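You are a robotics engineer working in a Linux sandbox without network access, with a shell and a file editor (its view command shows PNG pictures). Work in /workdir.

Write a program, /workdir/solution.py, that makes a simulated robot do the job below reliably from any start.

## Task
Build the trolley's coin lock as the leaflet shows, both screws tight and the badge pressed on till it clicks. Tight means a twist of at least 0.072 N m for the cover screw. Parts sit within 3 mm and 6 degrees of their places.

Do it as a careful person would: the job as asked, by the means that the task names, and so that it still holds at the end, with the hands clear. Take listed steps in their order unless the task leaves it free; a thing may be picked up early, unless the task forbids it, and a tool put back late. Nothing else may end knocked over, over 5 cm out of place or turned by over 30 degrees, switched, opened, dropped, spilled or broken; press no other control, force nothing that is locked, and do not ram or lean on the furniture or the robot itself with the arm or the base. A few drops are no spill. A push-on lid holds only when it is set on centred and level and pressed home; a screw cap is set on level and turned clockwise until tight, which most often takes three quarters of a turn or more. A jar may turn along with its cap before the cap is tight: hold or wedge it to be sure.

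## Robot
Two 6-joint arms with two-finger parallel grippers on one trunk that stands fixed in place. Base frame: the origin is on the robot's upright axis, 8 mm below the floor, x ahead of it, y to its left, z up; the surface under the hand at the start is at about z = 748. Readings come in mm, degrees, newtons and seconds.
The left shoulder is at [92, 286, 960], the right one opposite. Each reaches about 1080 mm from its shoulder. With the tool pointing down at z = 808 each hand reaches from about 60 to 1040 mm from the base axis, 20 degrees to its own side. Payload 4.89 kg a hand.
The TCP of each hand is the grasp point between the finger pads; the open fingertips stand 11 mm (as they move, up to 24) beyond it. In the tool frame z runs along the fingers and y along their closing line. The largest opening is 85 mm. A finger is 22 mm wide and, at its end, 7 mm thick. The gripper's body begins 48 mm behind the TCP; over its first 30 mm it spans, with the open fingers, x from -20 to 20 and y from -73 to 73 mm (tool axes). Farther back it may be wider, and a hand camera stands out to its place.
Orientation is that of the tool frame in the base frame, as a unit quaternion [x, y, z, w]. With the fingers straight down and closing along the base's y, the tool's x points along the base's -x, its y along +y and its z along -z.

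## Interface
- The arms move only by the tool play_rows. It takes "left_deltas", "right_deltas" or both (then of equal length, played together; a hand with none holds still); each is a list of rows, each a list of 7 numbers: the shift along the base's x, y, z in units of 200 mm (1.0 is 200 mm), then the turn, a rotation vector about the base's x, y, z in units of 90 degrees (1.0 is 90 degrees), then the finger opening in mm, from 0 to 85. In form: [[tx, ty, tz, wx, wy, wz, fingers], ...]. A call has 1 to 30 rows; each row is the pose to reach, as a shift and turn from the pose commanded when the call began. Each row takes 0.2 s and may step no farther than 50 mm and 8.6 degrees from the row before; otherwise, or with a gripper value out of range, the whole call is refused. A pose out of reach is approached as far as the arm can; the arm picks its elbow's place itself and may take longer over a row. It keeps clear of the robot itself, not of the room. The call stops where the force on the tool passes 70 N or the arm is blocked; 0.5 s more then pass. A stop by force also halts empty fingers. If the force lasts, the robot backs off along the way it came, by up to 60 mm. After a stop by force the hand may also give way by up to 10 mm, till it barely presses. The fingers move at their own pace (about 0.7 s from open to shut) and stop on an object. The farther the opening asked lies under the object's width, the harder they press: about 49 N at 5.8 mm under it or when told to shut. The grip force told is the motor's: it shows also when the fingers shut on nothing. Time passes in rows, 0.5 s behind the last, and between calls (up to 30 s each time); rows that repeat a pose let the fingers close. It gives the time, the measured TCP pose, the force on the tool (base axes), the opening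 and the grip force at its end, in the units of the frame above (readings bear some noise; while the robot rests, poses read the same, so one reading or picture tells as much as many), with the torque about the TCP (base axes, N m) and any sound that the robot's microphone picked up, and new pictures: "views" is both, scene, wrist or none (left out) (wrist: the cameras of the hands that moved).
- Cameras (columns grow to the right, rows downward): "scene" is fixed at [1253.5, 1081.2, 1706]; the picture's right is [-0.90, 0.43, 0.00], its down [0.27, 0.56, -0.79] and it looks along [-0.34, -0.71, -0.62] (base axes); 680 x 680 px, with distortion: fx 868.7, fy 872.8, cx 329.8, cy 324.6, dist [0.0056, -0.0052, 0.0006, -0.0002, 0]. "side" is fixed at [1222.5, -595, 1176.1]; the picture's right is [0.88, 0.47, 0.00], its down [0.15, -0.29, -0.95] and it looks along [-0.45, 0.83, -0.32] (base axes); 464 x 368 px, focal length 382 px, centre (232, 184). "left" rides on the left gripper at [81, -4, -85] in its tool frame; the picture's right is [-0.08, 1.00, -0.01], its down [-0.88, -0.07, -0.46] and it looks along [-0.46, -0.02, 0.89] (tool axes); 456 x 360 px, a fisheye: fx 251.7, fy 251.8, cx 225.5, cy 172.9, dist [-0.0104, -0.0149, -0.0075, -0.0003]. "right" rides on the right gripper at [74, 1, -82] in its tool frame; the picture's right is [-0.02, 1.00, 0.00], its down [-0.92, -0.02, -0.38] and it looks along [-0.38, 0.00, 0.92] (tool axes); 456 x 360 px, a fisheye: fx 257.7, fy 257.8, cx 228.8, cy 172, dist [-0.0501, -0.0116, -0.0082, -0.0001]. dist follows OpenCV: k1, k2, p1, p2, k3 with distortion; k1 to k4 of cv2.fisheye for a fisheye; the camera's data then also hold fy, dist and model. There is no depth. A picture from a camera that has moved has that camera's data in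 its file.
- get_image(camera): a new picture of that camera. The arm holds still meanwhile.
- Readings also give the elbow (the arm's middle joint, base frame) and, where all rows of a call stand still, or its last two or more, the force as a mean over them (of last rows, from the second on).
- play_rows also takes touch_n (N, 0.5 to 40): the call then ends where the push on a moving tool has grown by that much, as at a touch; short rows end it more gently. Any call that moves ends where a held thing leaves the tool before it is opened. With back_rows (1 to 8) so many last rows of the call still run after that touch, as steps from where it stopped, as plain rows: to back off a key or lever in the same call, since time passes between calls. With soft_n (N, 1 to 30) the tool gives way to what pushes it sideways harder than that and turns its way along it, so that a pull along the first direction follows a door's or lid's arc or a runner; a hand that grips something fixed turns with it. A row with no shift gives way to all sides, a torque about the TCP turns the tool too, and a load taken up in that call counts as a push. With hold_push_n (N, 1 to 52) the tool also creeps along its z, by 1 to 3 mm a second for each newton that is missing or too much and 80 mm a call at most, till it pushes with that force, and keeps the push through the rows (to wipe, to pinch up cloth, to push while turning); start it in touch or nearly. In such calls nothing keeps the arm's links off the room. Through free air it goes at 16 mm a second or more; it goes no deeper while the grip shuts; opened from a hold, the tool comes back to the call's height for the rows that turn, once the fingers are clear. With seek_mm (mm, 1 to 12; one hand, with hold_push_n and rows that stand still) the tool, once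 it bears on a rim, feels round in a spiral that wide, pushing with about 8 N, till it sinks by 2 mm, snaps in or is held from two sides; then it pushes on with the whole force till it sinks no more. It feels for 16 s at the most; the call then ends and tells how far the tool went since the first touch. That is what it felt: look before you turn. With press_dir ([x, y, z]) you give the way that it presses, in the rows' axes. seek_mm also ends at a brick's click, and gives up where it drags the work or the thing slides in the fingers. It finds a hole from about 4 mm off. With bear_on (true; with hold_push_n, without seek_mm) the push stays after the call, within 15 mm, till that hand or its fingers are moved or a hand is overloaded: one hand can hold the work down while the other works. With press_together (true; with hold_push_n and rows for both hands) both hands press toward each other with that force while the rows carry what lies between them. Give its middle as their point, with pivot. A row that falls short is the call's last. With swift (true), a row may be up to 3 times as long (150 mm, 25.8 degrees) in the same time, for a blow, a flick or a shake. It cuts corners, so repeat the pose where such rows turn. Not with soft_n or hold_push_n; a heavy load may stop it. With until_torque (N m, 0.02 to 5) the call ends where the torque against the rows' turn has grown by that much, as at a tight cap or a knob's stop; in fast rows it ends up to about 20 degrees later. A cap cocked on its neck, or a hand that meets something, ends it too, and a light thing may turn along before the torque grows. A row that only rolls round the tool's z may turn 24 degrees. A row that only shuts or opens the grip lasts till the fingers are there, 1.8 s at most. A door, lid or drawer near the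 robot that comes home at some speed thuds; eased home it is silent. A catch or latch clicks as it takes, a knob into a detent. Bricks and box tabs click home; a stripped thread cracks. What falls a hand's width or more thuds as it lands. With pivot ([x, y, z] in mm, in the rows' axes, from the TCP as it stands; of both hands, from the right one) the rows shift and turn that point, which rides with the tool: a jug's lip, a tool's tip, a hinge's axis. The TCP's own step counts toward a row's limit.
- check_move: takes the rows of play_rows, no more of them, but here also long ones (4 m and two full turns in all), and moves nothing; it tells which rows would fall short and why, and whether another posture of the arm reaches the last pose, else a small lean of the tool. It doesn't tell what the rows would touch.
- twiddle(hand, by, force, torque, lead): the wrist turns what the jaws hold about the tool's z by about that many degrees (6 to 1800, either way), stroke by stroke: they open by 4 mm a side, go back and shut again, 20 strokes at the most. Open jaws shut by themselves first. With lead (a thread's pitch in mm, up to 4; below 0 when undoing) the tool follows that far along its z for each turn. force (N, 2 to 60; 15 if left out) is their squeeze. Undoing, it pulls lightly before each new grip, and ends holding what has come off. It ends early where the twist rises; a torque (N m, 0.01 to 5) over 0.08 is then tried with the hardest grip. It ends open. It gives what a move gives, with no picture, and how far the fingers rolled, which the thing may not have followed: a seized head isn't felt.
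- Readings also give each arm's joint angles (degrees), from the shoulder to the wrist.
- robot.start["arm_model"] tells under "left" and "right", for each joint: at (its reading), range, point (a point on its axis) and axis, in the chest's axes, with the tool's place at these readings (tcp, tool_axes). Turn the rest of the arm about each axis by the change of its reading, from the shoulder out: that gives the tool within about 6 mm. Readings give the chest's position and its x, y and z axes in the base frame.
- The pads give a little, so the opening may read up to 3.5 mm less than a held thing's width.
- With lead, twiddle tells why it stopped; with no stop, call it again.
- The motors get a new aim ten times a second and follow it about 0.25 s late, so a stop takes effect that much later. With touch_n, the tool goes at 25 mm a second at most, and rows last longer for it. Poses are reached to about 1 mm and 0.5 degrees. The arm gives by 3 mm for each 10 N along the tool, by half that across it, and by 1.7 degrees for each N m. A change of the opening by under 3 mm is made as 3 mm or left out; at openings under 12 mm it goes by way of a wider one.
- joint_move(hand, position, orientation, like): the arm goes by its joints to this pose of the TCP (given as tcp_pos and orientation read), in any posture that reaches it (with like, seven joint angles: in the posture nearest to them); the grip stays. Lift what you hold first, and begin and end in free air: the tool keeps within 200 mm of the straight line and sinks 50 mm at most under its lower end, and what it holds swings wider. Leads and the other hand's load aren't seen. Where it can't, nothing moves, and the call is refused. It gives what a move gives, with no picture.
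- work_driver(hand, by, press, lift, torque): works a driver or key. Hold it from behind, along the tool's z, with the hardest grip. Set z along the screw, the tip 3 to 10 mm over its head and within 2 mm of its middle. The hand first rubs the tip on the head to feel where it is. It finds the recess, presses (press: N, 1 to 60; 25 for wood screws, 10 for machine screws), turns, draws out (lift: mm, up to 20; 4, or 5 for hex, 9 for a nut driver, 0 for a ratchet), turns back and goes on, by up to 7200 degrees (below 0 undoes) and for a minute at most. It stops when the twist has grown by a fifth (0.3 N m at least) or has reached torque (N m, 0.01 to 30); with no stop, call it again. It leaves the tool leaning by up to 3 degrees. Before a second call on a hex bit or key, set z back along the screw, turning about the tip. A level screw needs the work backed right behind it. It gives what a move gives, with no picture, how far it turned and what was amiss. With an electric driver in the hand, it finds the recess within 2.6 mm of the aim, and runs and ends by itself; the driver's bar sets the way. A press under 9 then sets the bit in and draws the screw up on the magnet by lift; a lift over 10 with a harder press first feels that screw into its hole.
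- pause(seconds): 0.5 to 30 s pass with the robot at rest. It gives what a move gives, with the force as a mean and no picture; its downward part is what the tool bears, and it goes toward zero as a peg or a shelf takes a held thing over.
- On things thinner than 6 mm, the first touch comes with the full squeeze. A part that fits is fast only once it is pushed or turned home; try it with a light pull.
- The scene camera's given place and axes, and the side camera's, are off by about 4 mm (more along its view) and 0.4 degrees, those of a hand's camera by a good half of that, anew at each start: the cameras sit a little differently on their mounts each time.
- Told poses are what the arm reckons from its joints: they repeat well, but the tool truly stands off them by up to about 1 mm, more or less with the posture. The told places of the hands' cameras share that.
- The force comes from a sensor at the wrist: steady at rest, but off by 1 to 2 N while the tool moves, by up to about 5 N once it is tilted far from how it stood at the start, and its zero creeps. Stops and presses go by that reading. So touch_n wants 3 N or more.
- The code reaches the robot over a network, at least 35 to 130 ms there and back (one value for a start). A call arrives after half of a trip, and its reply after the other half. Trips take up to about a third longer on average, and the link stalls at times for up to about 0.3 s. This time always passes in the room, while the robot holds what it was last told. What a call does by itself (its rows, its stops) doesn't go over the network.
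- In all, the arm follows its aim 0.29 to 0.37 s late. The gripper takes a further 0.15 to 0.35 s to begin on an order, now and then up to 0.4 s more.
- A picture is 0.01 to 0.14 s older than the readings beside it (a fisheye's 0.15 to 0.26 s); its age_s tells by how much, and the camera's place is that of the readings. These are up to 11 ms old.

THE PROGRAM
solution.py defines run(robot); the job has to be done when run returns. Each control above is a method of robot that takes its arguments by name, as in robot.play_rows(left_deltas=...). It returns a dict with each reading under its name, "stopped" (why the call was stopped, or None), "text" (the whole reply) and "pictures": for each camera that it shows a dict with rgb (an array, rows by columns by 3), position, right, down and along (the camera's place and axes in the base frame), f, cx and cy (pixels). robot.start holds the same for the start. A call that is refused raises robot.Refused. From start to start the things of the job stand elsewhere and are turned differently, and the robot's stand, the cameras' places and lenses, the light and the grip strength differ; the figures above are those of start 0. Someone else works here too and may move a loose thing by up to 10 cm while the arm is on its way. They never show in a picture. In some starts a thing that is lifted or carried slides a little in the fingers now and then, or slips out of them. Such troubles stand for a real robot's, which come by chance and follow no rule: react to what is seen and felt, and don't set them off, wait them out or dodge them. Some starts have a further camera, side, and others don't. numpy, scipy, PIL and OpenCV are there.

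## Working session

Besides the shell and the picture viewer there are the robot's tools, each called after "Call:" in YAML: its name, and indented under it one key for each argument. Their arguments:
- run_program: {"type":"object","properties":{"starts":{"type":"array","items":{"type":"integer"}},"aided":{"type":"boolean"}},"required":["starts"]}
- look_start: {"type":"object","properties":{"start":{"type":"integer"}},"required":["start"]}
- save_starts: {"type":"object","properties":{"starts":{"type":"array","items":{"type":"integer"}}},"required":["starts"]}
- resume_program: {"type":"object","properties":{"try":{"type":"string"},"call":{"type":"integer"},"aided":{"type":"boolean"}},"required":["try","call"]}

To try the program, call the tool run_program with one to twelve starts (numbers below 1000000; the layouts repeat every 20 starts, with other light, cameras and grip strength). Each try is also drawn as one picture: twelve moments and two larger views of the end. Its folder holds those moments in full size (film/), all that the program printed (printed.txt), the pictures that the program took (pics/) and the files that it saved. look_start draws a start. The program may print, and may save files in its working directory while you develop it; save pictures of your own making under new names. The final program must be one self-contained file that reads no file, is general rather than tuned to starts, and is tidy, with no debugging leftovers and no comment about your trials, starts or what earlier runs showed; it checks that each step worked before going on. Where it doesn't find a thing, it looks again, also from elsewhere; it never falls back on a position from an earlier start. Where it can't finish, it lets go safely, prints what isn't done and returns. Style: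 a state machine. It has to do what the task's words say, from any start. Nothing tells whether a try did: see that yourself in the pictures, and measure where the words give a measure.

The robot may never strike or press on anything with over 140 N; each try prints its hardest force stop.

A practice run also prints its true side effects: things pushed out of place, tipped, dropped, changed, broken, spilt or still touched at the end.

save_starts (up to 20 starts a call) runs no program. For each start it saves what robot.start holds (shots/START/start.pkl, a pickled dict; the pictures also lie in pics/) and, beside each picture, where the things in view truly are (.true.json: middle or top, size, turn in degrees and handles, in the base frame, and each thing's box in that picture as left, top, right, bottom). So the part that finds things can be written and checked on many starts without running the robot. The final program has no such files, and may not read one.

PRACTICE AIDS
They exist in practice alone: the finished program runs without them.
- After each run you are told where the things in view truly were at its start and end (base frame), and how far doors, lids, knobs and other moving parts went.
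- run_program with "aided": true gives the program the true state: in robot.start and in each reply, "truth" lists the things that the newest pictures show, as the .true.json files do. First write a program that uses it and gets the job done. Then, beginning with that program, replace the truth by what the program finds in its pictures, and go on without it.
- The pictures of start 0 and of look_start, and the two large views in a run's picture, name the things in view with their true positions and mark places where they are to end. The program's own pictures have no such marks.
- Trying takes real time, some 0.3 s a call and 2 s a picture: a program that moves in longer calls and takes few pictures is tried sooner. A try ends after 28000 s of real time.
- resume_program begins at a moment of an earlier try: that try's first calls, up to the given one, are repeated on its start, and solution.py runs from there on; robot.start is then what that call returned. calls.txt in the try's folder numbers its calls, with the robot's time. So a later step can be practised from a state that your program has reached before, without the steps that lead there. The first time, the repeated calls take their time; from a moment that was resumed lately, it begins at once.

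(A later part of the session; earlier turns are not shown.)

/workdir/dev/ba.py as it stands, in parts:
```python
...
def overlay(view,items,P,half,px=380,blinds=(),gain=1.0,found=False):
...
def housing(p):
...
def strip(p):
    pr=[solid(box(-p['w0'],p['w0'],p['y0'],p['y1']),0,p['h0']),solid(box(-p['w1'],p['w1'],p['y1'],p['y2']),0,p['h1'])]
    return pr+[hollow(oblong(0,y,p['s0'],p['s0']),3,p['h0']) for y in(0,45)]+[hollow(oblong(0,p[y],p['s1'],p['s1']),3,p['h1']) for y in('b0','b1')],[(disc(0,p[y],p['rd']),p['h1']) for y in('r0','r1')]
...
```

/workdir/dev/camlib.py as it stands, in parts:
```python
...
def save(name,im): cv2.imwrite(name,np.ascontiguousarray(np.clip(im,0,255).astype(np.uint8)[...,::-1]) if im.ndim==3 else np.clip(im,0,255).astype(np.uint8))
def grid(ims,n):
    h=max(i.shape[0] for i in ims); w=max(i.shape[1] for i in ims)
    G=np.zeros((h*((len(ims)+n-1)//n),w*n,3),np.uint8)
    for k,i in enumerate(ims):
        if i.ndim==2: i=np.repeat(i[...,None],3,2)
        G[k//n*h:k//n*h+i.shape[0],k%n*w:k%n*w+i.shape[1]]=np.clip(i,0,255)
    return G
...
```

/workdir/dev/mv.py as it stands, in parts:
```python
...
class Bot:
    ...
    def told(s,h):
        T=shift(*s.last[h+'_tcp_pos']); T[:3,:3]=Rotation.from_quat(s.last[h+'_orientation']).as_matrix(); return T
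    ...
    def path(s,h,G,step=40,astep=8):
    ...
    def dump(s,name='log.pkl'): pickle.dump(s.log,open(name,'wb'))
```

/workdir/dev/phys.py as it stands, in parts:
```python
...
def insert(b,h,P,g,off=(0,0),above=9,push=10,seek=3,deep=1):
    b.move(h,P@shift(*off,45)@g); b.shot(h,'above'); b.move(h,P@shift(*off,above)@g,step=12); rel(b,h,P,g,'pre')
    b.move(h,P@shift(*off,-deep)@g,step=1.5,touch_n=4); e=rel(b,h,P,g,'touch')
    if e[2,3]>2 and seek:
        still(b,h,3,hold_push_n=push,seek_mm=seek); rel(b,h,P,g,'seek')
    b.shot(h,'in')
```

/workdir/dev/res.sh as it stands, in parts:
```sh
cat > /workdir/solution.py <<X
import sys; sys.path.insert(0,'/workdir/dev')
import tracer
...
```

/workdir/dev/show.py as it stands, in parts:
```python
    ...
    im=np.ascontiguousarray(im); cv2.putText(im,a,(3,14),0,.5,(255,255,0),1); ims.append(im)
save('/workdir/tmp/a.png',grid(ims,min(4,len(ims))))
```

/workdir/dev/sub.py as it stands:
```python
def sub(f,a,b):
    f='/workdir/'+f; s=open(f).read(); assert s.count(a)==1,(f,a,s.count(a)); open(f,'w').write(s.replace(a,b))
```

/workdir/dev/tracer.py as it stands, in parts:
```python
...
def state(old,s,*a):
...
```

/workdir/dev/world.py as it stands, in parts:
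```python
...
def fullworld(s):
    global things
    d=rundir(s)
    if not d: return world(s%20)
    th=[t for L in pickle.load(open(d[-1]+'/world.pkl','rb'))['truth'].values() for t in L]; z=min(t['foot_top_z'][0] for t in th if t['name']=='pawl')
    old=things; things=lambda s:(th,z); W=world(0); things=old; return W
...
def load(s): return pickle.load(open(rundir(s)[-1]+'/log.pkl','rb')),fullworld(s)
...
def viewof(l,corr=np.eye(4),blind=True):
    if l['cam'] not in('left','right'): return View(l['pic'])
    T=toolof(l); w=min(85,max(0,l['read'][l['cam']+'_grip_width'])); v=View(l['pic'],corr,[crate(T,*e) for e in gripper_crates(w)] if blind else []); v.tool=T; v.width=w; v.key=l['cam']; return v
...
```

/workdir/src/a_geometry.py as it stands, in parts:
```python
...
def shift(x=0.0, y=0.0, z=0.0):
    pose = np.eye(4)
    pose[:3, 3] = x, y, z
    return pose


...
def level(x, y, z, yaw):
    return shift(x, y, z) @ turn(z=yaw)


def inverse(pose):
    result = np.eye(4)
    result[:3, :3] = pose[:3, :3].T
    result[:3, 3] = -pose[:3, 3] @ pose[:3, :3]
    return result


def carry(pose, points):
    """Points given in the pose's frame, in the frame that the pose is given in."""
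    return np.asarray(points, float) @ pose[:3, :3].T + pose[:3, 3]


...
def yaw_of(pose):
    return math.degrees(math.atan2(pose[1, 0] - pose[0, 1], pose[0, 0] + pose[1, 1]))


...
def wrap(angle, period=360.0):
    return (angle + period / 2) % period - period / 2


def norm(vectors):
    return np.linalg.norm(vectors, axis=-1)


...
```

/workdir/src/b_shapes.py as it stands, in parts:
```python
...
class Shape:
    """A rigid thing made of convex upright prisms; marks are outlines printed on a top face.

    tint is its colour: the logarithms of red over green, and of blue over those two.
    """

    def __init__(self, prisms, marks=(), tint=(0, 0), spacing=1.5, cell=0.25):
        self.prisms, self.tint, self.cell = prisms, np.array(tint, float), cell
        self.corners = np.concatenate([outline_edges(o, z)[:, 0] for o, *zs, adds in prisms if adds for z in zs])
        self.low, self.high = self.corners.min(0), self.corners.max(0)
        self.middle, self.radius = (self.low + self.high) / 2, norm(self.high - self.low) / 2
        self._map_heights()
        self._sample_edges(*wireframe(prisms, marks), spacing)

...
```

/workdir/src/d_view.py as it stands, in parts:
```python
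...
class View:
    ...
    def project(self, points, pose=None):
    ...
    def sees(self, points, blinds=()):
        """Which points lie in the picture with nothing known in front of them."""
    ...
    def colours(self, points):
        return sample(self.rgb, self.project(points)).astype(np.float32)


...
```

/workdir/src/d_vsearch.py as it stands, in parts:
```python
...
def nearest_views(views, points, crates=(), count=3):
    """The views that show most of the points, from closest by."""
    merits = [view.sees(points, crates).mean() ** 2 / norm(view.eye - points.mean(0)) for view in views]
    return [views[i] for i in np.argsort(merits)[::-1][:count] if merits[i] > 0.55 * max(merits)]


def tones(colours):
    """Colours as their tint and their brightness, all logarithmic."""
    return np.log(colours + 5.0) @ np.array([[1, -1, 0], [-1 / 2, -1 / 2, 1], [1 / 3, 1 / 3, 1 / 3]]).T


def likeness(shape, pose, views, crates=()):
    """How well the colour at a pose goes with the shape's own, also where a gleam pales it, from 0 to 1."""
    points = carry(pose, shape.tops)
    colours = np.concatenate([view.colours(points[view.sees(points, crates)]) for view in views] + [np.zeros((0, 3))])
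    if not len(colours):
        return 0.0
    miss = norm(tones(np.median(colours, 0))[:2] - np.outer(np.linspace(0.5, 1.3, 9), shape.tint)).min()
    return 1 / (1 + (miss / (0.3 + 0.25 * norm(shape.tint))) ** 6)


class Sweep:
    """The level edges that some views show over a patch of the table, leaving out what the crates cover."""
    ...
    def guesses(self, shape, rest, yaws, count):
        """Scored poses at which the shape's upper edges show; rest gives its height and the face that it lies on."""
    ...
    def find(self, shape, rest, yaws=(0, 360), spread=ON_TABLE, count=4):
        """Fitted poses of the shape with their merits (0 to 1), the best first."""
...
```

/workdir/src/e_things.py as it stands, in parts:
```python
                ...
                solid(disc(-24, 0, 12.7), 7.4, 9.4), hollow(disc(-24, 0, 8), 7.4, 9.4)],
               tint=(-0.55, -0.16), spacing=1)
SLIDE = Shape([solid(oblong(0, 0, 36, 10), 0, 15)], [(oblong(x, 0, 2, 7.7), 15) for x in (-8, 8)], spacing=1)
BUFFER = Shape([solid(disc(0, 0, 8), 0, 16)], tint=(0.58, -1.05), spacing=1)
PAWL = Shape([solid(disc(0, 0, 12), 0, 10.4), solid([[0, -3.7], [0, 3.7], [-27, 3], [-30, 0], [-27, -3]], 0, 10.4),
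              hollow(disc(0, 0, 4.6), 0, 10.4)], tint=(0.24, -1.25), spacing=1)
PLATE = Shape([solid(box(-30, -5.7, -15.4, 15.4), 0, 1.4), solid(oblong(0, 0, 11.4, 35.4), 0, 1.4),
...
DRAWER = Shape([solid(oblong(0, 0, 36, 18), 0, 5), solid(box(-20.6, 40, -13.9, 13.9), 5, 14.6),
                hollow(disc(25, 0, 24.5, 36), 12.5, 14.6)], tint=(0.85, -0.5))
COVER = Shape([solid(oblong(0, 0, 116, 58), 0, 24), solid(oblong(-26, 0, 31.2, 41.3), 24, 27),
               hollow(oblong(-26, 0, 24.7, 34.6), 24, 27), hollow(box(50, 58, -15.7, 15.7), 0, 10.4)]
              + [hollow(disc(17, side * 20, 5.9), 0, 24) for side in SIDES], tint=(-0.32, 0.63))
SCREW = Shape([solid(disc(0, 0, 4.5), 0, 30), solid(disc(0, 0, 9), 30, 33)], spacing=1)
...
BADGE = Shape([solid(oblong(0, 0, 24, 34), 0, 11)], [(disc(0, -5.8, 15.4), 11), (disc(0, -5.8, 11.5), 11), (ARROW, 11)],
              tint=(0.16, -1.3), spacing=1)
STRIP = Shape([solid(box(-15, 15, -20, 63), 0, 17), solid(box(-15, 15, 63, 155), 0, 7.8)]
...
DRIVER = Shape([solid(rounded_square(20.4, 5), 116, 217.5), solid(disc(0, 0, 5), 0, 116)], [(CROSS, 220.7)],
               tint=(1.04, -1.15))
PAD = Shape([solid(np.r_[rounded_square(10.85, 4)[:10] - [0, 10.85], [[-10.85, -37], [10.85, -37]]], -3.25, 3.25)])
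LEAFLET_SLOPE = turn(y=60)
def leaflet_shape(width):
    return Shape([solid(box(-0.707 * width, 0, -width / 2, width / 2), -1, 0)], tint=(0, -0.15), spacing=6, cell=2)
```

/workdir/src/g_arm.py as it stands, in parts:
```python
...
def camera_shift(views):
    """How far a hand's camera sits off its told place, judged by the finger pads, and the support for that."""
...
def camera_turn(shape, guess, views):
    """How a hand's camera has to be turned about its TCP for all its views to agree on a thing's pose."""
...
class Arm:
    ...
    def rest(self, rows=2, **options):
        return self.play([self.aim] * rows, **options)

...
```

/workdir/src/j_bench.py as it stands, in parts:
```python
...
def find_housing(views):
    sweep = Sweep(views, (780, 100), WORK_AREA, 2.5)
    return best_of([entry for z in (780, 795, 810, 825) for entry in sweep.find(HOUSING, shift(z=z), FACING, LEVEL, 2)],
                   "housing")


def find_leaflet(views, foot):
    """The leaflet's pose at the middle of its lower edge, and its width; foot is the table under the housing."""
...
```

```bash
cd /workdir && for s in 64 66; do echo == $s; cat runs/023_start$s/trace.txt | cut -c1-150 | grep -v "^  w \|housing 0.[6-9]"; done
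```

```text
== 64
survey chain anchor call 2 t 0
  search cover[747 190]-38/0 drawer[ 767 -278]-21/0 badge[1023  232]-5/0 plate[ 862 -300]40/0 anchor[ 866 -396]22/0 slide[ 825 -218]179/0 pawl[ 890 -1
plan chain anchor call 38 t 95
  take right cost 0 stance [ 877 -391  767   23    0    0] (0, 0, 11.5)
  #20 load w16.0 0.62(0.7,0.1,0)(0,0,0.2) true(0,0.5,0.4)y1t0
  lower (0.4,0,0) F (-0.8,-0.6,3.2)
  #21 seated 0.75 (0,0.4,-1.6) true(0.2,0.2,-0.6)y0t0
plan locking slide call 56 t 133
  take right cost 0 stance [ 817 -218  767   -2    0    0] (-7, 0, 11.5)
  SLID 66 (0.4,0.3,0.6) tilt 0 3
  #25 load w9.9 0.58(0.2,0,0)(0,0,0.1) true(-0.5,0.3,1.1)y1t3
  lower (0,-0.1,1.5) F (0,-0.1,1.3)
    > the right tool went since the first touch: [0.1, 0.6, -1.3]
  release (0.6,0.3,0.4)(-0.4,-1.1,0.1) F (0.4,-0.9,1.5)
  #26 seated 0.89 (0.5,0.4,-2.3) true(0.6,0.6,-0.5)y0t0
plan pawl buffer call 74 t 174
  take left cost 0 stance [922 145 774  -6   0   0] (0, 0, 13.5)
  #30 load w8.0 0.23(-0.3,0,0)(0,0,0) 0.57(-3.4,0.5,4.0)(-0.1,2.9,0) true(-0.6,0.1,-0.1)y0t3
  lower (0,-0.6,4.2) F (-0.5,0.4,0.9)
    > the left tool went since the first touch: [-1.1, 0.5, -0.1]
  release (-0.4,-0.2,-0.1)(-0.5,-1.2,0.1) F (0,0.4,0.7)
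  #31 seated 0.79 (-0.5,0.1,-0.8) true(-0.5,0,0.4)y0t0
plan pawl buffer call 93 t 219
  take left cost 1 stance [926 190 773  -7   0   0] (0, 0, 13.5)
  #35 load w8.0 0.14(-0.1,0,0)(0,0,0) 0.64(-4.1,-0.2,4.0)(0,-4.1,0) true(-0.3,-0.1,0.5)y0t1
  lower (-0.1,-0.1,3.6) F (-1.5,0.2,0.4)
    > the left tool went since the first touch: [-1.3, 0.8, -4.3]
  release (-0.4,0.5,-0.8)(-0.2,-1.7,0.1) F (0.3,0.3,1.4)
  #36 seated 0.76 (0,0.2,-1.5)(-0.2,-1.7,0.2) true(-0.4,-0.1,0.3)y0t0
plan pawl call 111 t 257
  take right cost 9 stance [ 887 -166  765  113    8    4] (-12, 7, 8)
  #40 load w35.8 0.82(-0.5,0.1,0)(0,0,-0.1) true(-1.1,-0.2,0.1)y0t0
  lower (0.2,0.6,-1.0) F (-0.1,-0.2,2.1)
  #41 seated 0.92 (0.1,0.8,-3.5) true(-0.1,1.1,-0.4)y0t0
plan pawl call 129 t 296
  take right cost 0 stance [ 768 -242  764   71    0    0] (-12, -7, 8)
  #45 load w35.8 0.83(0.1,0,0)(0,0,-0.1) true(-0.7,0.5,-0.1)y0t0
  lower (0.3,0.4,0.3) F (0.7,-0.2,1.5)
  #46 seated 0.89 (0,0.4,-2.5) true(-0.5,1.1,0)y0t0
plan guide plate call 146 t 324
  take right cost 0 stance [ 860 -302  763   40    0    0] (-15, 0, 7)
  #50 load w2.6 0.47(-0.3,0.1,0)(0,0,0.1) 0.63(-0.8,0.4,0)(0,1.2,0.1) true(-0.7,0.3,-0.5)y0t0
  lower (-0.9,-0.2,-0.1) F (0.8,-0.3,3.0)
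  #51 seated 0.84 (-0.3,-0.1,1.3) true(-0.6,0.1,0)y0t0
plan coin drawer call 163 t 354
  take right cost 0 stance [ 762 -276  766  -21    0    0] (5, 0, 11.5)
  #55 load w28.2 0.75(-0.2,0,0)(0,-0.1,0.1) true(-0.3,0.4,0.2)y-0t0
  lower (0,0.2,-0.2) F (0.3,0.1,3.0)
  #56 seated 0.93 (0.5,0,0.1)(0.4,-1.4,-0.1) true(1.1,-0.5,-0.4)y-1t0
plan lock cover call 180 t 383
  take left cost 51 stance [784 161 761 142  15  19] (42, 0, 15)
    > the left forearm leant on something, up to 13 N
    > the left forearm leant on something, up to 8 N
    > the left forearm leant on something, up to 7 N
set_down lock cover call 191 t 414
  #60 load w57.9 0.67(-0.5,0,0)(0,-0.1,0.3) true(-0.6,0.4,-0.3)y-1t0
  lower (0.9,0.6,-0.7) F (-0.3,0.2,1.3)
plan lock cover call 199 t 427
  take left cost 1 stance [734 158 761 141   0   0] (0, 0, 17)
  #65 load w57.9 0.65(-0.1,-0.1,-0.1)(0,0.2,-0.1) true(-0.6,0.2,-0.6)y1t0
  #65 housing 0.57 (2.0,0.4,-0.1)
  lower (-0.9,-0.2,-0.7) F (0.4,1.2,-0.6)
  #66 housing 0.00 (0,0,0)
  #66 seated 0.81 (-0.9,-0.3,0.2) true(-1.5,-0.7,-0.4)y0t0
plan cover screw call 218 t 470
  take left cost 3 stance [915 101 790  -6   0  -3] (0, 0, 31.5)
  #70 load w9.0 0.49(-0.3,0,0)(0,0,0) true(-1.2,-0.3,0.6)y-1t1
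  lower (0.8,0,24.9) F (0,0.6,0.8)
    > the left tool went since the first touch: [-1.6, 1.2, -24.5]
  release (-1.1,1.0,0.3) F (-0.1,-0.2,1.3)
  #71 seated 0.59 (0.6,0.7,-1.1) true(-0.5,0,0.6)y-1t0
plan cover screw call 237 t 513
  take left cost 6 stance [909  56 790  -6  -1  -6] (0, 0, 31.5)
  #75 load w9.3 0.34(-0.4,0,0)(0,0,0) 0.57(-2.4,0.5,0.1)(-0.3,-1.9,0.1) true(-1.7,0.3,0)y1t1
  lower (0.4,-0.5,24.5) F (0.6,1.3,0.4)
    > the left tool went since the first touch: [-0.5, -2.7, -0.4]
  SLID 251 (-3.2,1.4,0.3) tilt 1 15
  TROUBLE the cover screw didn't go in
recover cover screw call 251 t 553
  #76 load w9.0 0.24(-0.1,0,0)(0,0,0) 0.45(-12.0,0.7,4.1)(-0.4,-11.9,-0.1) true(-5.0,0.3,-0.1)y2t13
  lower (-1.6,-2.2,24.4) F (0.4,0.9,1.0)
    > the left tool went since the first touch: [0.6, -0.9, -25.5]
  SLID 256 (-12.0,-0.7,-11.1) tilt 15 85
  release (0,-2.6,-1.0) F (0.5,0.5,1.7)
  #77 seated 0.41 (0.1,0.5,-0.8) true(15.2,-0.5,11.8)y4t87
fetch_driver coin badge call 260 t 580
  take left cost 17 stance [782 276 927 -22  -3  -7] (0, 0, 185)
  TROUBLE row 1 steps farther than a row can; nothing moved
recover coin badge call 267 t 590
fetch_driver coin badge call 268 t 591
  take left cost 17 stance [782 276 927 -22  -3  -7] (0, 0, 185)
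  #85 load w45.4 0.26(-0.4,-0.2,0)(0.2,0,0.1) 0.70(-2.4,4.7,-2.1)(-1.4,-1.0,0.8) true(-7.3,0.4,-44.1)y-90t2
drive coin badge call 280 t 616
  #86 load w45.4 0.67(-0.2,-0.1,0)(0.1,0,0) true(-6.1,-0.7,-42.1)y-90t0
  #87 load w45.4 0.67(0.2,0.1,0)(0,0,0.1) true(-6.2,-0.9,-41.0)y-89t0
    > heard: click
    > turned: 0.0
    > stopped: the twist has grown
  SLID 285 (1.7,0.3,0.9) tilt 2 7
  #88 load w45.1 0.67(0.3,0.1,0)(-0.1,0,0) true(-5.0,-1.2,-42.5)y-89t7
  SLID 287 (-0.7,-0.4,-0.3) tilt 7 0
drive coin badge call 288 t 650
  #90 load w45.1 0.68(0.1,0.1,0)(0,0,0) true(-6.9,-1.5,-42.2)y-89t0
  #91 load w45.1 0.68(-0.1,0,0)(-0.1,0,-0.1) true(-7.1,-1.3,-41.3)y-89t0
    > turned: 0.0
    > stopped: the bit has left its recess
  SLID 293 (-0.8,0,1.1) tilt 0 8
  #92 load w44.8 0.59(-0.1,-0.2,0)(-0.1,0,-0.4) true(-7.4,-1.9,-40.7)y-89t8
  SLID 295 (1.0,0.6,0.1) tilt 8 0
stow_driver coin badge call 296 t 698
  #94 load w44.8 0.68(0.2,-0.1,0)(0,0,-0.1) true(-6.3,-1.1,-41.1)y89t0
  lower (0.7,0.6,54.4) F (0.9,0.2,-2.8)
    > the left tool went since the first touch: [-1.6, 0.1, -6.8]
  release (0.6,0.8,0.8)(0.7,0.8,-0.2) F (-0.5,0.7,-2.2)
plan coin badge call 304 t 720
  take left cost 239 stance [1020  241  762  103  -47  -11] (0, 0, 7)
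set_down coin badge call 314 t 742
  #98 load w24.0 0.86(0,0.1,0)(0,0,0) true(0.6,0.6,0)y0t1
  SLID 316 (0.3,-0.5,-0.7) tilt 0 66
  SLID 317 (-1.4,0,-0.2) tilt 66 48
  SLID 318 (0.2,0,-0.5) tilt 48 0
  lower (-0.2,-0.9,-0.2) F (1.0,-1.1,3.4)
plan coin badge call 324 t 770
  take left cost 13 stance [ 847  160  766 -166   -3   12] (0, 0, 8.5)
  SLID 334 (0.7,-1.5,-0.7) tilt 0 17
  SLID 335 (0.1,0.9,0.5) tilt 17 0
  #103 load w24.0 0.76(-0.5,-0.2,0)(0,0,-0.2) true(-0.4,0,0)y0t0
  lower (0.4,-0.3,1.9) F (-0.4,0.8,0.9)
    > the left tool went since the first touch: [-1.2, 0.6, 0.2]
  TROUBLE the coin badge didn't go in
recover coin badge call 339 t 806
  #104 load w24.0 0.79(-0.5,-0.1,0)(0,0,0) true(0,0.2,-0.5)y0t1
  lower (-0.3,0,1.7) F (0.1,-0.2,1.4)
    > the left tool went since the first touch: [-0.9, -0.2, 0.2]
  TROUBLE the coin badge didn't go in
recover coin badge call 345 t 821
  #105 load w24.0 0.78(-0.2,-0.1,0)(0,0,-0.1) true(-0.7,0.7,-0.5)y0t0
  lower (0,0.1,1.9) F (0,0.8,2.1)
    > the left tool went since the first touch: [-1.1, -0.4, 0.2]
  TROUBLE the coin badge didn't go in
recover coin badge call 351 t 836
  #106 load w24.0 0.77(0.1,0,0)(0,0,0) true(0,0.5,-0.2)y0t1
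  lower (0.3,0,2.0) F (0.9,0.9,1.8)
    > the left tool went since the first touch: [-0.8, 0.4, 0.2]
  TROUBLE the coin badge didn't go in
END calls 357 pics 107 t 851 real 878
== 66
survey chain anchor call 2 t 0
  search cover[642 225]24/0 drawer[975 -19]-170/0 badge[871 391]-17/0 plate[ 817 -186]26/0 anchor[ 888 -150]10/0 slide[987 -80]-174/0 pawl[ 886 -190]-
plan chain anchor call 38 t 94
  take right cost 0 stance [ 900 -149  775   11    0    0] (0, 0, 11.5)
  #20 load w15.9 0.55(0.3,0,0)(0,0,0) true(-0.6,0.3,-0.2)y-0t0
  lower (-0.2,0.2,0.9) F (-0.9,-1.0,4.3)
  #21 seated 0.78 (-0.3,0.7,-1.7)(0.3,1.6,0.6) true(0.6,0.1,1.2)y-0t0
plan locking slide call 56 t 130
  take left cost 81 stance [ 971  -80  771 -187   -5  -42] (10, 0, 9)
set_down locking slide call 67 t 160
  #25 load w10.0 0.68(0.9,-0.1,0)(0,0,-0.1) 0.84(0.4,-0.8,0.6)(-0.1,-1.2,0.8) true(0.7,0.6,0.2)y0t1
  SLID 69 (0.6,-1.1,1.3) tilt 1 75
  SLID 70 (-0.8,2.0,-0.2) tilt 75 13
  SLID 71 (-0.1,-0.4,0.3) tilt 13 3
  lower (0.5,-0.4,2.1) F (-0.8,3.3,0.4)
plan locking slide call 77 t 187
  take right cost 0 stance [ 920 -160  776  128    0    0] (-7, 0, 11.5)
  #30 load w10.0 0.46(0.4,0.1,0)(0,0,0.1) 0.78(-1.8,0.2,3.7)(0,0.1,0.2) true(-0.8,0,1.3)y-0t0
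  lower (-0.3,0.3,1.8) F (0.4,0.2,1.0)
    > the right tool went since the first touch: [0.6, 0.1, 0.0]
  TROUBLE the locking slide didn't go in
recover locking slide call 93 t 240
  #31 load w10.0 0.53(0.6,0,0)(0,0,-0.1) 0.77(-1.3,0.1,2.9)(0,0.2,0.1) true(-0.4,0.3,1.3)y0t0
  lower (-0.7,2.0,6.5) F (-0.3,0.2,1.2)
    > the right tool went since the first touch: [0.2, -2.0, -5.1]
  TROUBLE the locking slide didn't go in
recover locking slide call 99 t 251
  #32 load w10.0 0.44(0.9,0,0)(0,0,0.1) 0.81(-1.2,0.2,3.6)(0,0.1,0.1) true(0,-0.2,1.3)y-0t0
  lower (-0.1,0.2,1.6) F (-0.4,0.2,1.1)
    > the right tool went since the first touch: [-0.5, -1.1, 0.1]
  TROUBLE the locking slide didn't go in
recover locking slide call 105 t 265
  #33 load w10.0 0.52(0.4,0,0)(0,0,0.1) 0.79(-1.9,0,3.6)(0,0.3,0) true(-0.5,-0.2,1.4)y-0t1
  lower (0.2,-0.3,1.6) F (-0.1,0.1,0.8)
    > the right tool went since the first touch: [-1.0, -0.7, 0.1]
  release (-0.8,-0.8,1.5) F (0.9,1.0,1.4)
  #34 seated 0.93 (-0.2,-0.4,-1.9) true(0.6,-0.6,1.5)y-0t0
plan pawl buffer call 115 t 286
  take left cost 0 stance [884 292 781   3   0   0] (0, 0, 13.5)
  #38 load w8.1 0.24(-0.1,0,0)(0,0,0) 0.41(-4.1,0.3,4.0)(0,5.1,0) true(0.2,-0.3,-1.1)y-0t0
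  lower (0.1,-0.5,2.7) F (-0.5,1.1,-0.3)
    > the left tool went since the first touch: [0.9, 0.3, 0.0]
  release (0.6,-0.2,-1.6) F (-1.3,0.2,0.7)
  #39 seated 0.64 (0.2,-0.4,-2.5) true(0.3,-0.3,-0.5)y-0t0
plan pawl buffer call 134 t 328
  take left cost 0 stance [881 337 782   2   0   0] (0, 0, 13.5)
  #43 load w8.1 0.33(0.2,0,0)(0,0,0) 0.61(-4.0,0.3,4.3)(0,-3.3,0) true(-0.2,0.3,-0.1)y1t1
  lower (1.0,-0.2,3.2) F (-0.9,0.9,0.6)
    > the left tool went since the first touch: [-1.1, -0.1, -4.2]
  release (-0.2,0.3,-0.9) F (0.2,-0.2,2.0)
  #44 seated 0.56 (-0.1,0.6,-1.8) true(-0.1,0.3,-1.1)y1t0
plan pawl call 152 t 365
  take right cost 9 stance [ 886 -186  774   90    9    0] (-12, 7, 8)
  #48 load w35.6 0.33(0.5,0,0)(0,0,0.3) 0.85(-1.3,0.1,4.0)(-1.0,-2.2,4.8) true(-1.2,-0.1,1.5)y-7t0
  lower (-0.1,0.4,12.9) F (-0.1,0.1,1.9)
    > the right tool went since the first touch: [-3.2, 3.3, -8.6]
    > stopped in row 3 (right hand): the held thing left the tool
  SLID 167 (-5.5,-9.0,-1.7) tilt 0 5
  TROUBLE what the right hand held slipped out
recover pawl call 167 t 407
plan pawl call 169 t 411
  take left cost 9 stance [789 -88 773 114  -8  -4] (-12, 7, 8)
  #52 load w35.9 0.69(-0.6,0,0)(0,0,0) true(0.4,1.1,-0.7)y1t0
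  lower (0.4,-0.3,13.1) F (-0.7,0.8,0)
    > the left tool went since the first touch: [-11.8, -10.0, -3.2]
  SLID 184 (-0.9,0.6,-3.3) tilt 0 33
  TROUBLE the pawl didn't go in
recover pawl call 184 t 459
  #53 load w35.9 0.37(-0.1,-0.1,0)(0,0,0.1) 0.77(-4.4,-0.7,-0.7)(-0.2,-24.7,0.5) true(-1.0,0.1,-3.3)y-0t34
  lower (0.7,-1.1,12.3) F (-0.6,1.0,0.5)
    > the left tool went since the first touch: [-3.4, -5.1, -4.0]
  SLID 190 (0.4,-0.5,-0.2) tilt 33 20
  TROUBLE the pawl didn't go in
recover pawl call 190 t 484
  #54 load w36.5 0.39(-0.9,0,0)(0,0,-0.2) 0.75(-4.3,-0.4,-1.4)(0.3,-17.0,-1.7) true(-0.8,0.2,-3.9)y1t20
  lower (-1.5,1.3,11.5) F (-0.7,0.5,0.2)
    > the left tool went since the first touch: [2.6, -9.1, -3.9]
  TROUBLE the pawl didn't go in
END calls 196 pics 55 t 503 real 445
```

```bash
cd /workdir
cat >> dev/world.py <<'E'
def runlog(name):
    d=sorted(glob.glob(f'/workdir/runs/*{name}'))[-1]; return pickle.load(open(d+'/log.pkl','rb'))
def surveyviews(name):
    "calibrated survey views of a traced run"
    L=runlog(name); V={}; C={}
    for h,k in(('left',2),('right',9)):
        C[h]=camera_shift([viewof(l) for l in L[k:k+3]])[0]; V[h]=[viewof(l,C[h]) for l in L[k:k+7]]
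    H=find_housing(V['left']+V['right'])
    for h in V:
        C[h]=C[h]@camera_turn(HOUSING,H,V[h])
        for v in V[h]: v.pose=v.told@C[h]
    return V['left']+V['right'],H,C,L
def jobstate(name,n=None):
    import lib
    d=sorted(glob.glob(f'/workdir/runs/*{name}'))[-1]; fs=sorted(glob.glob(d+'/state*.pkl'),key=lambda f:int(re.findall(r'state(\d+)',f)[0]))
    f=[f for f in fs if n is None or int(re.findall(r'state(\d+)',f)[0])<=n][-1]
    class U(pickle.Unpickler):
        def persistent_load(s,k): return None if k=='robot' else {} if k=='readings' else getattr(lib,k)
    return U(open(f,'rb')).load()[0]
E
cat > tmp/t.py <<'E'
import sys; sys.path.insert(0,'/workdir/dev')
from world import *
np.set_printoptions(suppress=True,precision=1,linewidth=200)
ims=[]
if sys.argv[1]=='0':
    V,H,C,L=surveyviews('023_start60')
    b,w=find_leaflet(V,H@shift(z=-60)); print('leaflet',b[:3,3],yaw_of(b),w, fullworld(0)['leaflet'][0][:3,3],fullworld(0)['leaflet'][1])
    j=jobstate('023_start60'); B=j.bench; print(B.housing[:3,3],B.socket[:3,3],B.strip[:3,3])
else:
    V,H,C,L=surveyviews('023_start62'); print(H[:3,3],yaw_of(H))
    H=fit(HOUSING,H,V,LEVEL)[0]
    sw=Sweep(V,H[:2,3],WORK_AREA,2.5); rest=shift(z=H[2,3]-54)
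    for p,s in sw.guesses(DRIVER,rest,FACING,6): print(p[:3,3],yaw_of(p),s,likeness(DRIVER,p,nearest_views(V,carry(p,DRIVER.tops))))
    print([(p[:3,3],m) for p,m in sw.find(DRIVER,rest,FACING)])
    T=level(626,516,rest[2,3],14); vs=nearest_views(V,carry(T,DRIVER.tops)); print([V.index(v) for v in vs]); P,s=fit(DRIVER,T,vs,ON_TABLE); print(P[:3,3],s,likeness(DRIVER,P,vs))
    save('/workdir/tmp/a.png',grid([overlay(v,[(DRIVER,P)],carry(P,[0,0,170]),80,px=330) for v in vs],3))
E
cat tmp/two.sh; sh tmp/two.sh
```

```text
export OMP_NUM_THREADS=1 OPENBLAS_NUM_THREADS=1; cd /workdir; python3 ${1:-tmp/t.py} 0 > tmp/o1 2>&1 & python3 ${1:-tmp/t.py} 1 > tmp/o2 2>&1; wait; cat tmp/o1 tmp/o2
leaflet [348.6 301.7 748.9] 10.561006302907074 380 [653.7  20.8 748. ] 436.0
[755.1 184.7 806.2] [659.3 490.2 752.2] [843.5 313.6 746.2]
[738.9 217.1 790.4] 13.695909434752048
[626.5 514.6 736.7] 14.993908220827166 0.6077432632446289 0.518011961001926
[434.    2.1 736.7] 8.327918418513036 0.40819796919822693 0.7821297961686506
[429.   27.1 736.7] 1.6619286161989064 0.34028932452201843 0.7710845870482126
[471.5  17.1 736.7] 4.9949235173559705 0.24793824553489685 0.7758518126804179
[859.  644.6 736.7] 21.659898023141295 0.24302566051483154 0.6908398245668487
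[821.5 629.6 736.7] 14.993908220827166 0.23674912750720978 0.9833425502785513
[(array([626.3, 516.7, 736.7]), np.float64(0.3854540451748822)), (array([428.1,   8.7, 736.7]), np.float64(0.2803508365704395)), (array([426.3,  21.7, 736.7]), np.float64(0.2112199223178594)), (array([821.6, 631.9, 736.7]), np.float64(0.1556537247309296))]
[1, 0, 6]
[626.3 516.7 736.7] 0.695505239502149 0.5532395993748612
```

View /workdir/tmp/a.png

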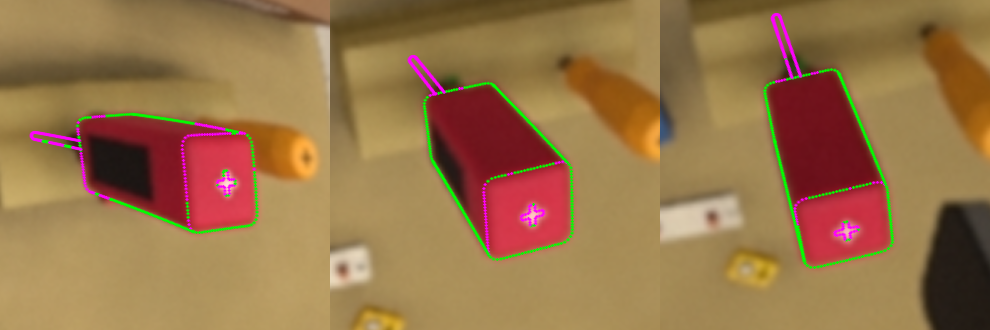

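```bash
cd /workdir && cat > dev/cache.py <<'E'
"cache of calibrated survey views for all logged starts: get(s)->(V,H,C)"
import sys,os; sys.path.insert(0,'/workdir/dev')
from world import *
def starts():
    out={}
    for d in sorted(glob.glob('/workdir/runs/*/log.pkl')):
        n=int(d.split('/')[-2][:3]); s=int(d.split('start')[1].split('/')[0]); t=d.replace('log.pkl','trace.txt')
        if 12<=n<=14 or (n>14 and os.path.exists(t) and open(t).read().startswith('survey')): out.setdefault(s,d.split('/')[-2])
    return out
def get(s):
    name=starts()[s]; f=f'/workdir/tmp/sv{s}.pkl'
    if not os.path.exists(f):
        L=runlog(name); o=1 if int(name[:3])<=14 else 0; C={}; V={}
        for h,k in(('left',2+o),('right',9+o)):
            C[h]=camera_shift([viewof(l) for l in L[k:k+3]])[0]; V[h]=[viewof(l,C[h]) for l in L[k:k+7]]
        H=find_housing(V['left']+V['right'])
        for h in V: C[h]=C[h]@camera_turn(HOUSING,H,V[h])
        L=L[2+o:16+o]; H=fit(HOUSING,H,[viewof(l,C[l['cam']]) for l in L],LEVEL)[0]
        pickle.dump((L,H,C),open(f,'wb'))
    L,H,C=pickle.load(open(f,'rb')); return [viewof(l,C[l['cam']]) for l in L],H,C
def trueworld(s,H):
    W=fullworld(s); dz=H[2,3]-60-W['z']; up=shift(z=dz); W['z']+=dz
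    for k in('strip','housing','driver'): W[k]=up@W[k]
    W['parts']=[(n,sh,up@T) for n,sh,T in W['parts']]; W['leaflet']=(up@W['leaflet'][0],W['leaflet'][1]); W['cartons']=[(up@T,z) for T,z in W['cartons']]
    return W
E
cat > tmp/t.py <<'E'
import sys; sys.path.insert(0,'/workdir/dev')
from cache import *
R={}
for s in sorted(starts())[int(sys.argv[1])::2]:
    V,H,C=get(s); W=trueworld(s,H)
    for n,sh,T in W['parts']+[('driver',DRIVER,W['driver']@shift(z=6)),('housing',HOUSING,H),('strip',STRIP,W['strip']),('table',COVER,H@shift(130,0,-84))]:
        pts=carry(T,sh.tops); vs=nearest_views(V,pts)
        if n!='table': T=fit(sh,T,vs,ON_TABLE)[0]; pts=carry(T,sh.tops)
        c=np.concatenate([v.colours(pts[v.sees(pts)]) for v in vs]); R.setdefault(n,[]).append((s,np.median(c,0)))
pickle.dump(R,open(f'tmp/col{sys.argv[1]}.pkl','wb'))
E
time sh tmp/two.sh; cat > tmp/u.py <<'E'
import sys; sys.path.insert(0,'/workdir/dev')
from world import *
A,B=[pickle.load(open(f'tmp/col{i}.pkl','rb')) for i in (0,1)]
rows=[]
for n in A:
    d=dict(A[n]+B[n]); c=np.array([d[k] for k in sorted(d)]); rows.append(c)
    hsv=cv2.cvtColor((c[None]/255).astype(np.float32),cv2.COLOR_RGB2HSV)[0]; h0=np.degrees(np.angle(np.exp(1j*np.radians(hsv[:,0])).mean())); dh=wrap(hsv[:,0]-h0)
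    print(f'{n:14s} hue {h0:.0f} {dh.min():.0f}..{dh.max():.0f} sat {hsv[:,1].min():.2f} {np.median(hsv[:,1]):.2f} {hsv[:,1].max():.2f} val {hsv[:,2].min():.2f} {np.median(hsv[:,2]):.2f} {hsv[:,2].max():.2f}')
save('tmp/a.png',cv2.resize(np.array(rows).astype(np.uint8),None,fx=24,fy=18,interpolation=0))
E
python tmp/u.py
```

```text
coin drawer    hue 4 -11..11 sat 0.56 0.62 0.72 val 0.51 0.75 0.97
locking slide  hue 31 -63..133 sat 0.01 0.06 0.19 val 0.65 0.86 0.95
chain anchor   hue 119 -32..20 sat 0.26 0.40 0.49 val 0.38 0.53 0.65
pawl buffer    hue 24 -9..8 sat 0.40 0.52 0.65 val 0.55 0.75 0.90
pawl           hue 45 -13..11 sat 0.41 0.59 0.73 val 0.60 0.88 0.99
guide plate    hue 38 -158..146 sat 0.01 0.06 0.15 val 0.59 0.81 0.99
lock cover     hue -140 -10..9 sat 0.41 0.51 0.63 val 0.49 0.58 0.72
cover screw    hue 50 -73..152 sat 0.04 0.11 0.22 val 0.56 0.80 0.91
coin badge     hue 48 -7..8 sat 0.51 0.63 0.73 val 0.57 0.77 0.87
driver         hue 4 -15..9 sat 0.60 0.75 0.85 val 0.48 0.73 0.98
housing        hue 51 -171..172 sat 0.01 0.06 0.19 val 0.35 0.42 0.58
strip          hue 47 -61..89 sat 0.00 0.13 0.24 val 0.65 0.87 1.00
table          hue 34 -13..19 sat 0.32 0.40 0.58 val 0.48 0.69 0.90
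real	1m16.040s
user	2m28.190s
sys	0m0.808s
```

View /workdir/tmp/a.png

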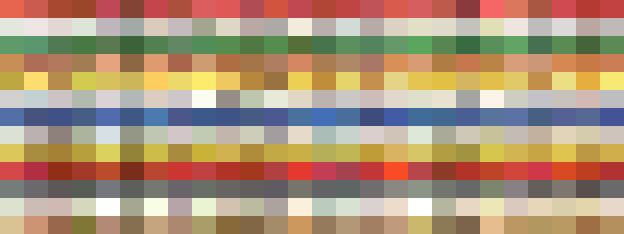

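```bash
cd /workdir && cat > tmp/u.py <<'E'
import sys; sys.path.insert(0,'/workdir/dev')
from cache import *
np.set_printoptions(suppress=True,precision=2,linewidth=200)
A,B=[pickle.load(open(f'tmp/col{i}.pkl','rb')) for i in (0,1)]
for n in A:
    c=np.array([x for s,x in A[n]+B[n]]); t=c@np.array([[1,-.5,-.5],[0,.866,-.866]]).T/(c.max(1)[:,None]+5); m=(t.max(0)+t.min(0))/2; print(n,m,round(norm(t-m).max(),2),end='; ')
V,H,C=get(60); W=trueworld(60,H); foot=H@shift(z=-60)
sweep, rest = Sweep(V, foot[:2, 3] - [200, 0], WORK_AREA, 4), shift(z=foot[2, 3] + 4) @ LEAFLET_SLOPE
for w in range(360,490,16):
    sh=leaflet_shape(w)
    print(w,[(g[:2,3].round(),round(float(s),2),round(fit(sh,g,V,(6,6,.5,.01,.01,3))[1],2)) for g,s in sweep.guesses(sh,rest,FACING,2)])
sh=leaflet_shape(436); T=shift(z=4)@W['leaflet'][0]@LEAFLET_SLOPE; T=fit(sh,T,V,(6,6,.5,.01,.01,3))[0]; ims=[]
for v in [V[i] for i in (0,1,2,3,4,8,9,11)]:
    im=v.rgb.copy(); p=carry(T,sh.points); 
    for q in v.project(p[v.sees(p)]): cv2.circle(im,tuple(q.round().astype(int)),1,(255,0,255))
    ims.append(cv2.resize(im,(320,253),interpolation=cv2.INTER_AREA))
save('tmp/a.png',grid(ims,4))
E
python tmp/u.py
```

```text
coin drawer [0.59 0.04] 0.11; locking slide [0.04 0.07] 0.1; chain anchor [-0.12  0.31] 0.17; pawl buffer [0.42 0.19] 0.13; pawl [0.36 0.39] 0.16; guide plate [0.03 0.04] 0.11; lock cover [-0.33 -0.29] 0.1; cover screw [0.02 0.08] 0.13; coin badge [0.35 0.42] 0.12; driver [0.65 0.03] 0.16; housing [0.02 0.06] 0.11; strip [0.05 0.07] 0.13; table [0.32 0.26] 0.17; 360 [(array([488., 431.]), 0.33, 0.14), (array([336., 375.]), 0.33, 0.67)]
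376 [(array([495., 440.]), 0.4, 0.18), (array([499., 416.]), 0.4, 0.12)]
392 [(array([668., -45.]), 0.42, 0.35), (array([656.,  -5.]), 0.41, 0.53)]
408 [(array([337., 366.]), 0.4, 0.67), (array([333., 390.]), 0.4, 0.65)]
424 [(array([343., 338.]), 0.4, 0.58), (array([347., 314.]), 0.4, 0.58)]
440 [(array([669., -23.]), 0.39, 0.49), (array([665.,  -7.]), 0.39, 0.54)]
456 [(array([329., 404.]), 0.38, 0.69), (array([333., 380.]), 0.38, 0.72)]
472 [(array([323., 441.]), 0.34, 0.71), (array([327., 425.]), 0.33, 0.69)]
488 [(array([327., 423.]), 0.41, 0.69), (array([323., 447.]), 0.4, 0.71)]
```

View /workdir/tmp/a.png

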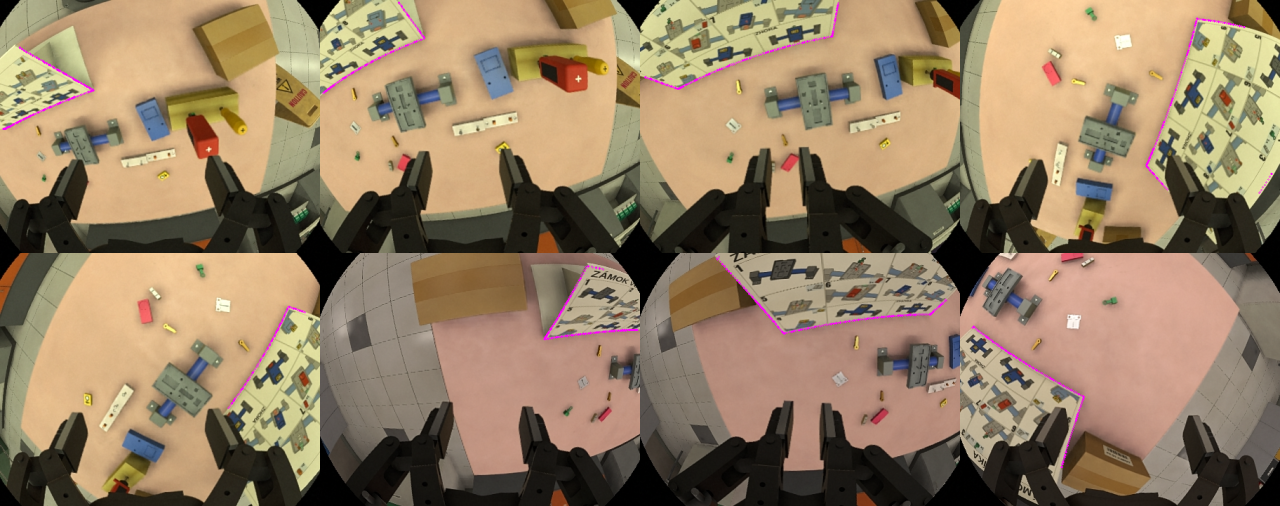

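```bash
cd /workdir && python - <<'E'
import sys; sys.path.insert(0,'dev')
from sub import sub
sub('src/d_vsearch.py','''    """Colours as their tint and their brightness, all logarithmic."""
    return np.log(colours + 5.0) @ np.array([[1, -1, 0], [-1 / 2, -1 / 2, 1], [1 / 3, 1 / 3, 1 / 3]]).T
''','''    """Colours as their tint, a point on the colour wheel, and the logarithm of their brightness."""
    brightness = colours.max(-1, keepdims=True) + 5.0
    return np.concatenate([colours @ [[1, 0], [-0.5, 0.866], [-0.5, -0.866]] / brightness, np.log(brightness)], -1)
''')
sub('src/d_vsearch.py','''np.outer(np.linspace(0.5, 1.3, 9), shape.tint)).min()
    return 1 / (1 + (miss / (0.3 + 0.25 * norm(shape.tint))) ** 6)''','''np.outer(np.linspace(0.7, 1.1, 9), shape.tint)).min()
    return 1 / (1 + (miss / 0.23) ** 6)''')
sub('src/b_shapes.py','''    tint is its colour: the logarithms of red over green, and of blue over those two.''','''    tint is its colour on the colour wheel, with grey in the middle and pure red at (1, 0).''')
sub('src/b_shapes.py','tint=(0, 0)','tint=(0.03, 0.06)')
for a,b in (('(-0.55, -0.16)','(-0.14, 0.31)'),('(0.58, -1.05)','(0.42, 0.19)'),('(0.24, -1.25)','(0.36, 0.39)'),('(0.85, -0.5)','(0.59, 0.04)'),('(-0.32, 0.63)','(-0.33, -0.29)'),('(0.16, -1.3)','(0.35, 0.42)'),('(1.04, -1.15)','(0.68, 0.03)'),(' tint=(0, -0.15),','')): sub('src/e_things.py',a,b)
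E
cat > tmp/t.py <<'E'
import sys; sys.path.insert(0,'/workdir/dev')
from cache import *
np.set_printoptions(suppress=True,precision=2,linewidth=200)
def agreement(points,views):
    seen=np.array([v.sees(points) for v in views]); sh=np.array([tones(v.colours(points))[...,2] for v in views])
    sh=(sh-(sh*seen).sum(1,keepdims=True)/(seen.sum(1,keepdims=True)+1e-6))*seen
    n=seen.sum(0); own=(sh**2).sum(0)
    return ((sh.sum(0)**2-own).sum())/((own*(n-1)).sum()+1e-6)
grid_=np.array([(x,y,0) for x in range(-240,-10,5) for y in range(-120,121,5)],float)
for s in sorted(starts())[int(sys.argv[1])::2]:
    V,H,C=get(s); W=trueworld(s,H); foot=H@shift(z=-60); T=W['leaflet'][0]; rel=inverse(foot)@T
    sweep, rest = Sweep(V, foot[:2, 3] - [200, 0], WORK_AREA, 4), shift(z=foot[2, 3] + 4) @ LEAFLET_SLOPE
    R=[fit(sh,g,V,(6,6,.5,.01,.01,3)) for sh in map(leaflet_shape,range(370,480,20)) for g,_ in sweep.guesses(sh,rest,FACING,2)]
    good=[];bad=[]
    for P,su in R:
        d=(inverse(T)@P)[:2,3]; (good if abs(d[0]-8)<10 and abs(d[1])<90 else bad).append((round(su,2),round(float(agreement(carry(P,grid_),V)),2)))
    print(s,rel[:2,3].round(),round(yaw_of(rel)),len(good),np.max(good,0) if good else '-',np.max(bad,0) if bad else '-')
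E
time sh tmp/two.sh
```

```text
40 [-130. -142.] 4 8 [0.66 0.78] [0.76 0.  ]
42 [-139.  -78.] -7 11 [0.78 0.87] [0.16 0.07]
44 [-103. -142.] 1 9 [0.71 0.69] [0.21 0.49]
46 [-108. -122.] 13 11 [0.67 0.72] [0.23 0.11]
48 [-139.   12.] 7 4 [0.63 0.79] [0.38 0.58]
50 [-85. -62.] 3 12 [0.76 0.73] -
52 [-129. -124.] 5 10 [0.71 0.78] [0.21 0.09]
54 [-69. -97.] -4 8 [0.57 0.71] [0.45 0.69]
56 [-152. -196.] -2 7 [0.71 0.88] [0.51 0.9 ]
58 [-130.   31.] 2 10 [0.76 0.83] [0.22 0.03]
60 [-130. -143.] 4 2 [0.68 0.77] [0.71 0.76]
62 [-139.  -79.] -7 9 [0.76 0.8 ] [0.45 0.8 ]
64 [-104. -141.] 1 10 [0.72 0.73] [0.17 0.18]
41 [-91. -72.] -2 12 [0.73 0.7 ] -
43 [-99. -68.] 9 9 [0.73 0.76] [0.15 0.36]
45 [-131.    4.] 6 3 [0.45 0.84] [0.63 0.37]
47 [-150.  -64.] 0 11 [0.77 0.84] [ 0.17 -0.04]
49 [-147.   16.] 0 8 [0.83 0.82] [0.18 0.52]
51 [-129.  -70.] -1 10 [0.73 0.75] [0.79 0.  ]
53 [-125.  -23.] -3 12 [0.76 0.78] -
55 [-103. -124.] -2 10 [0.71 0.88] [0.22 0.35]
57 [-138.  -43.] -7 9 [0.81 0.78] [0.48 0.75]
59 [-157. -137.] -3 12 [0.65 0.74] -
61 [-92. -73.] -2 9 [0.7  0.69] [0.54 0.59]
63 [-99. -67.] 9 12 [0.7  0.74] -
66 [-108. -122.] 13 11 [0.69 0.72] [0.4 0.6]
real	0m30.614s
user	0m59.286s
sys	0m0.319s
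```

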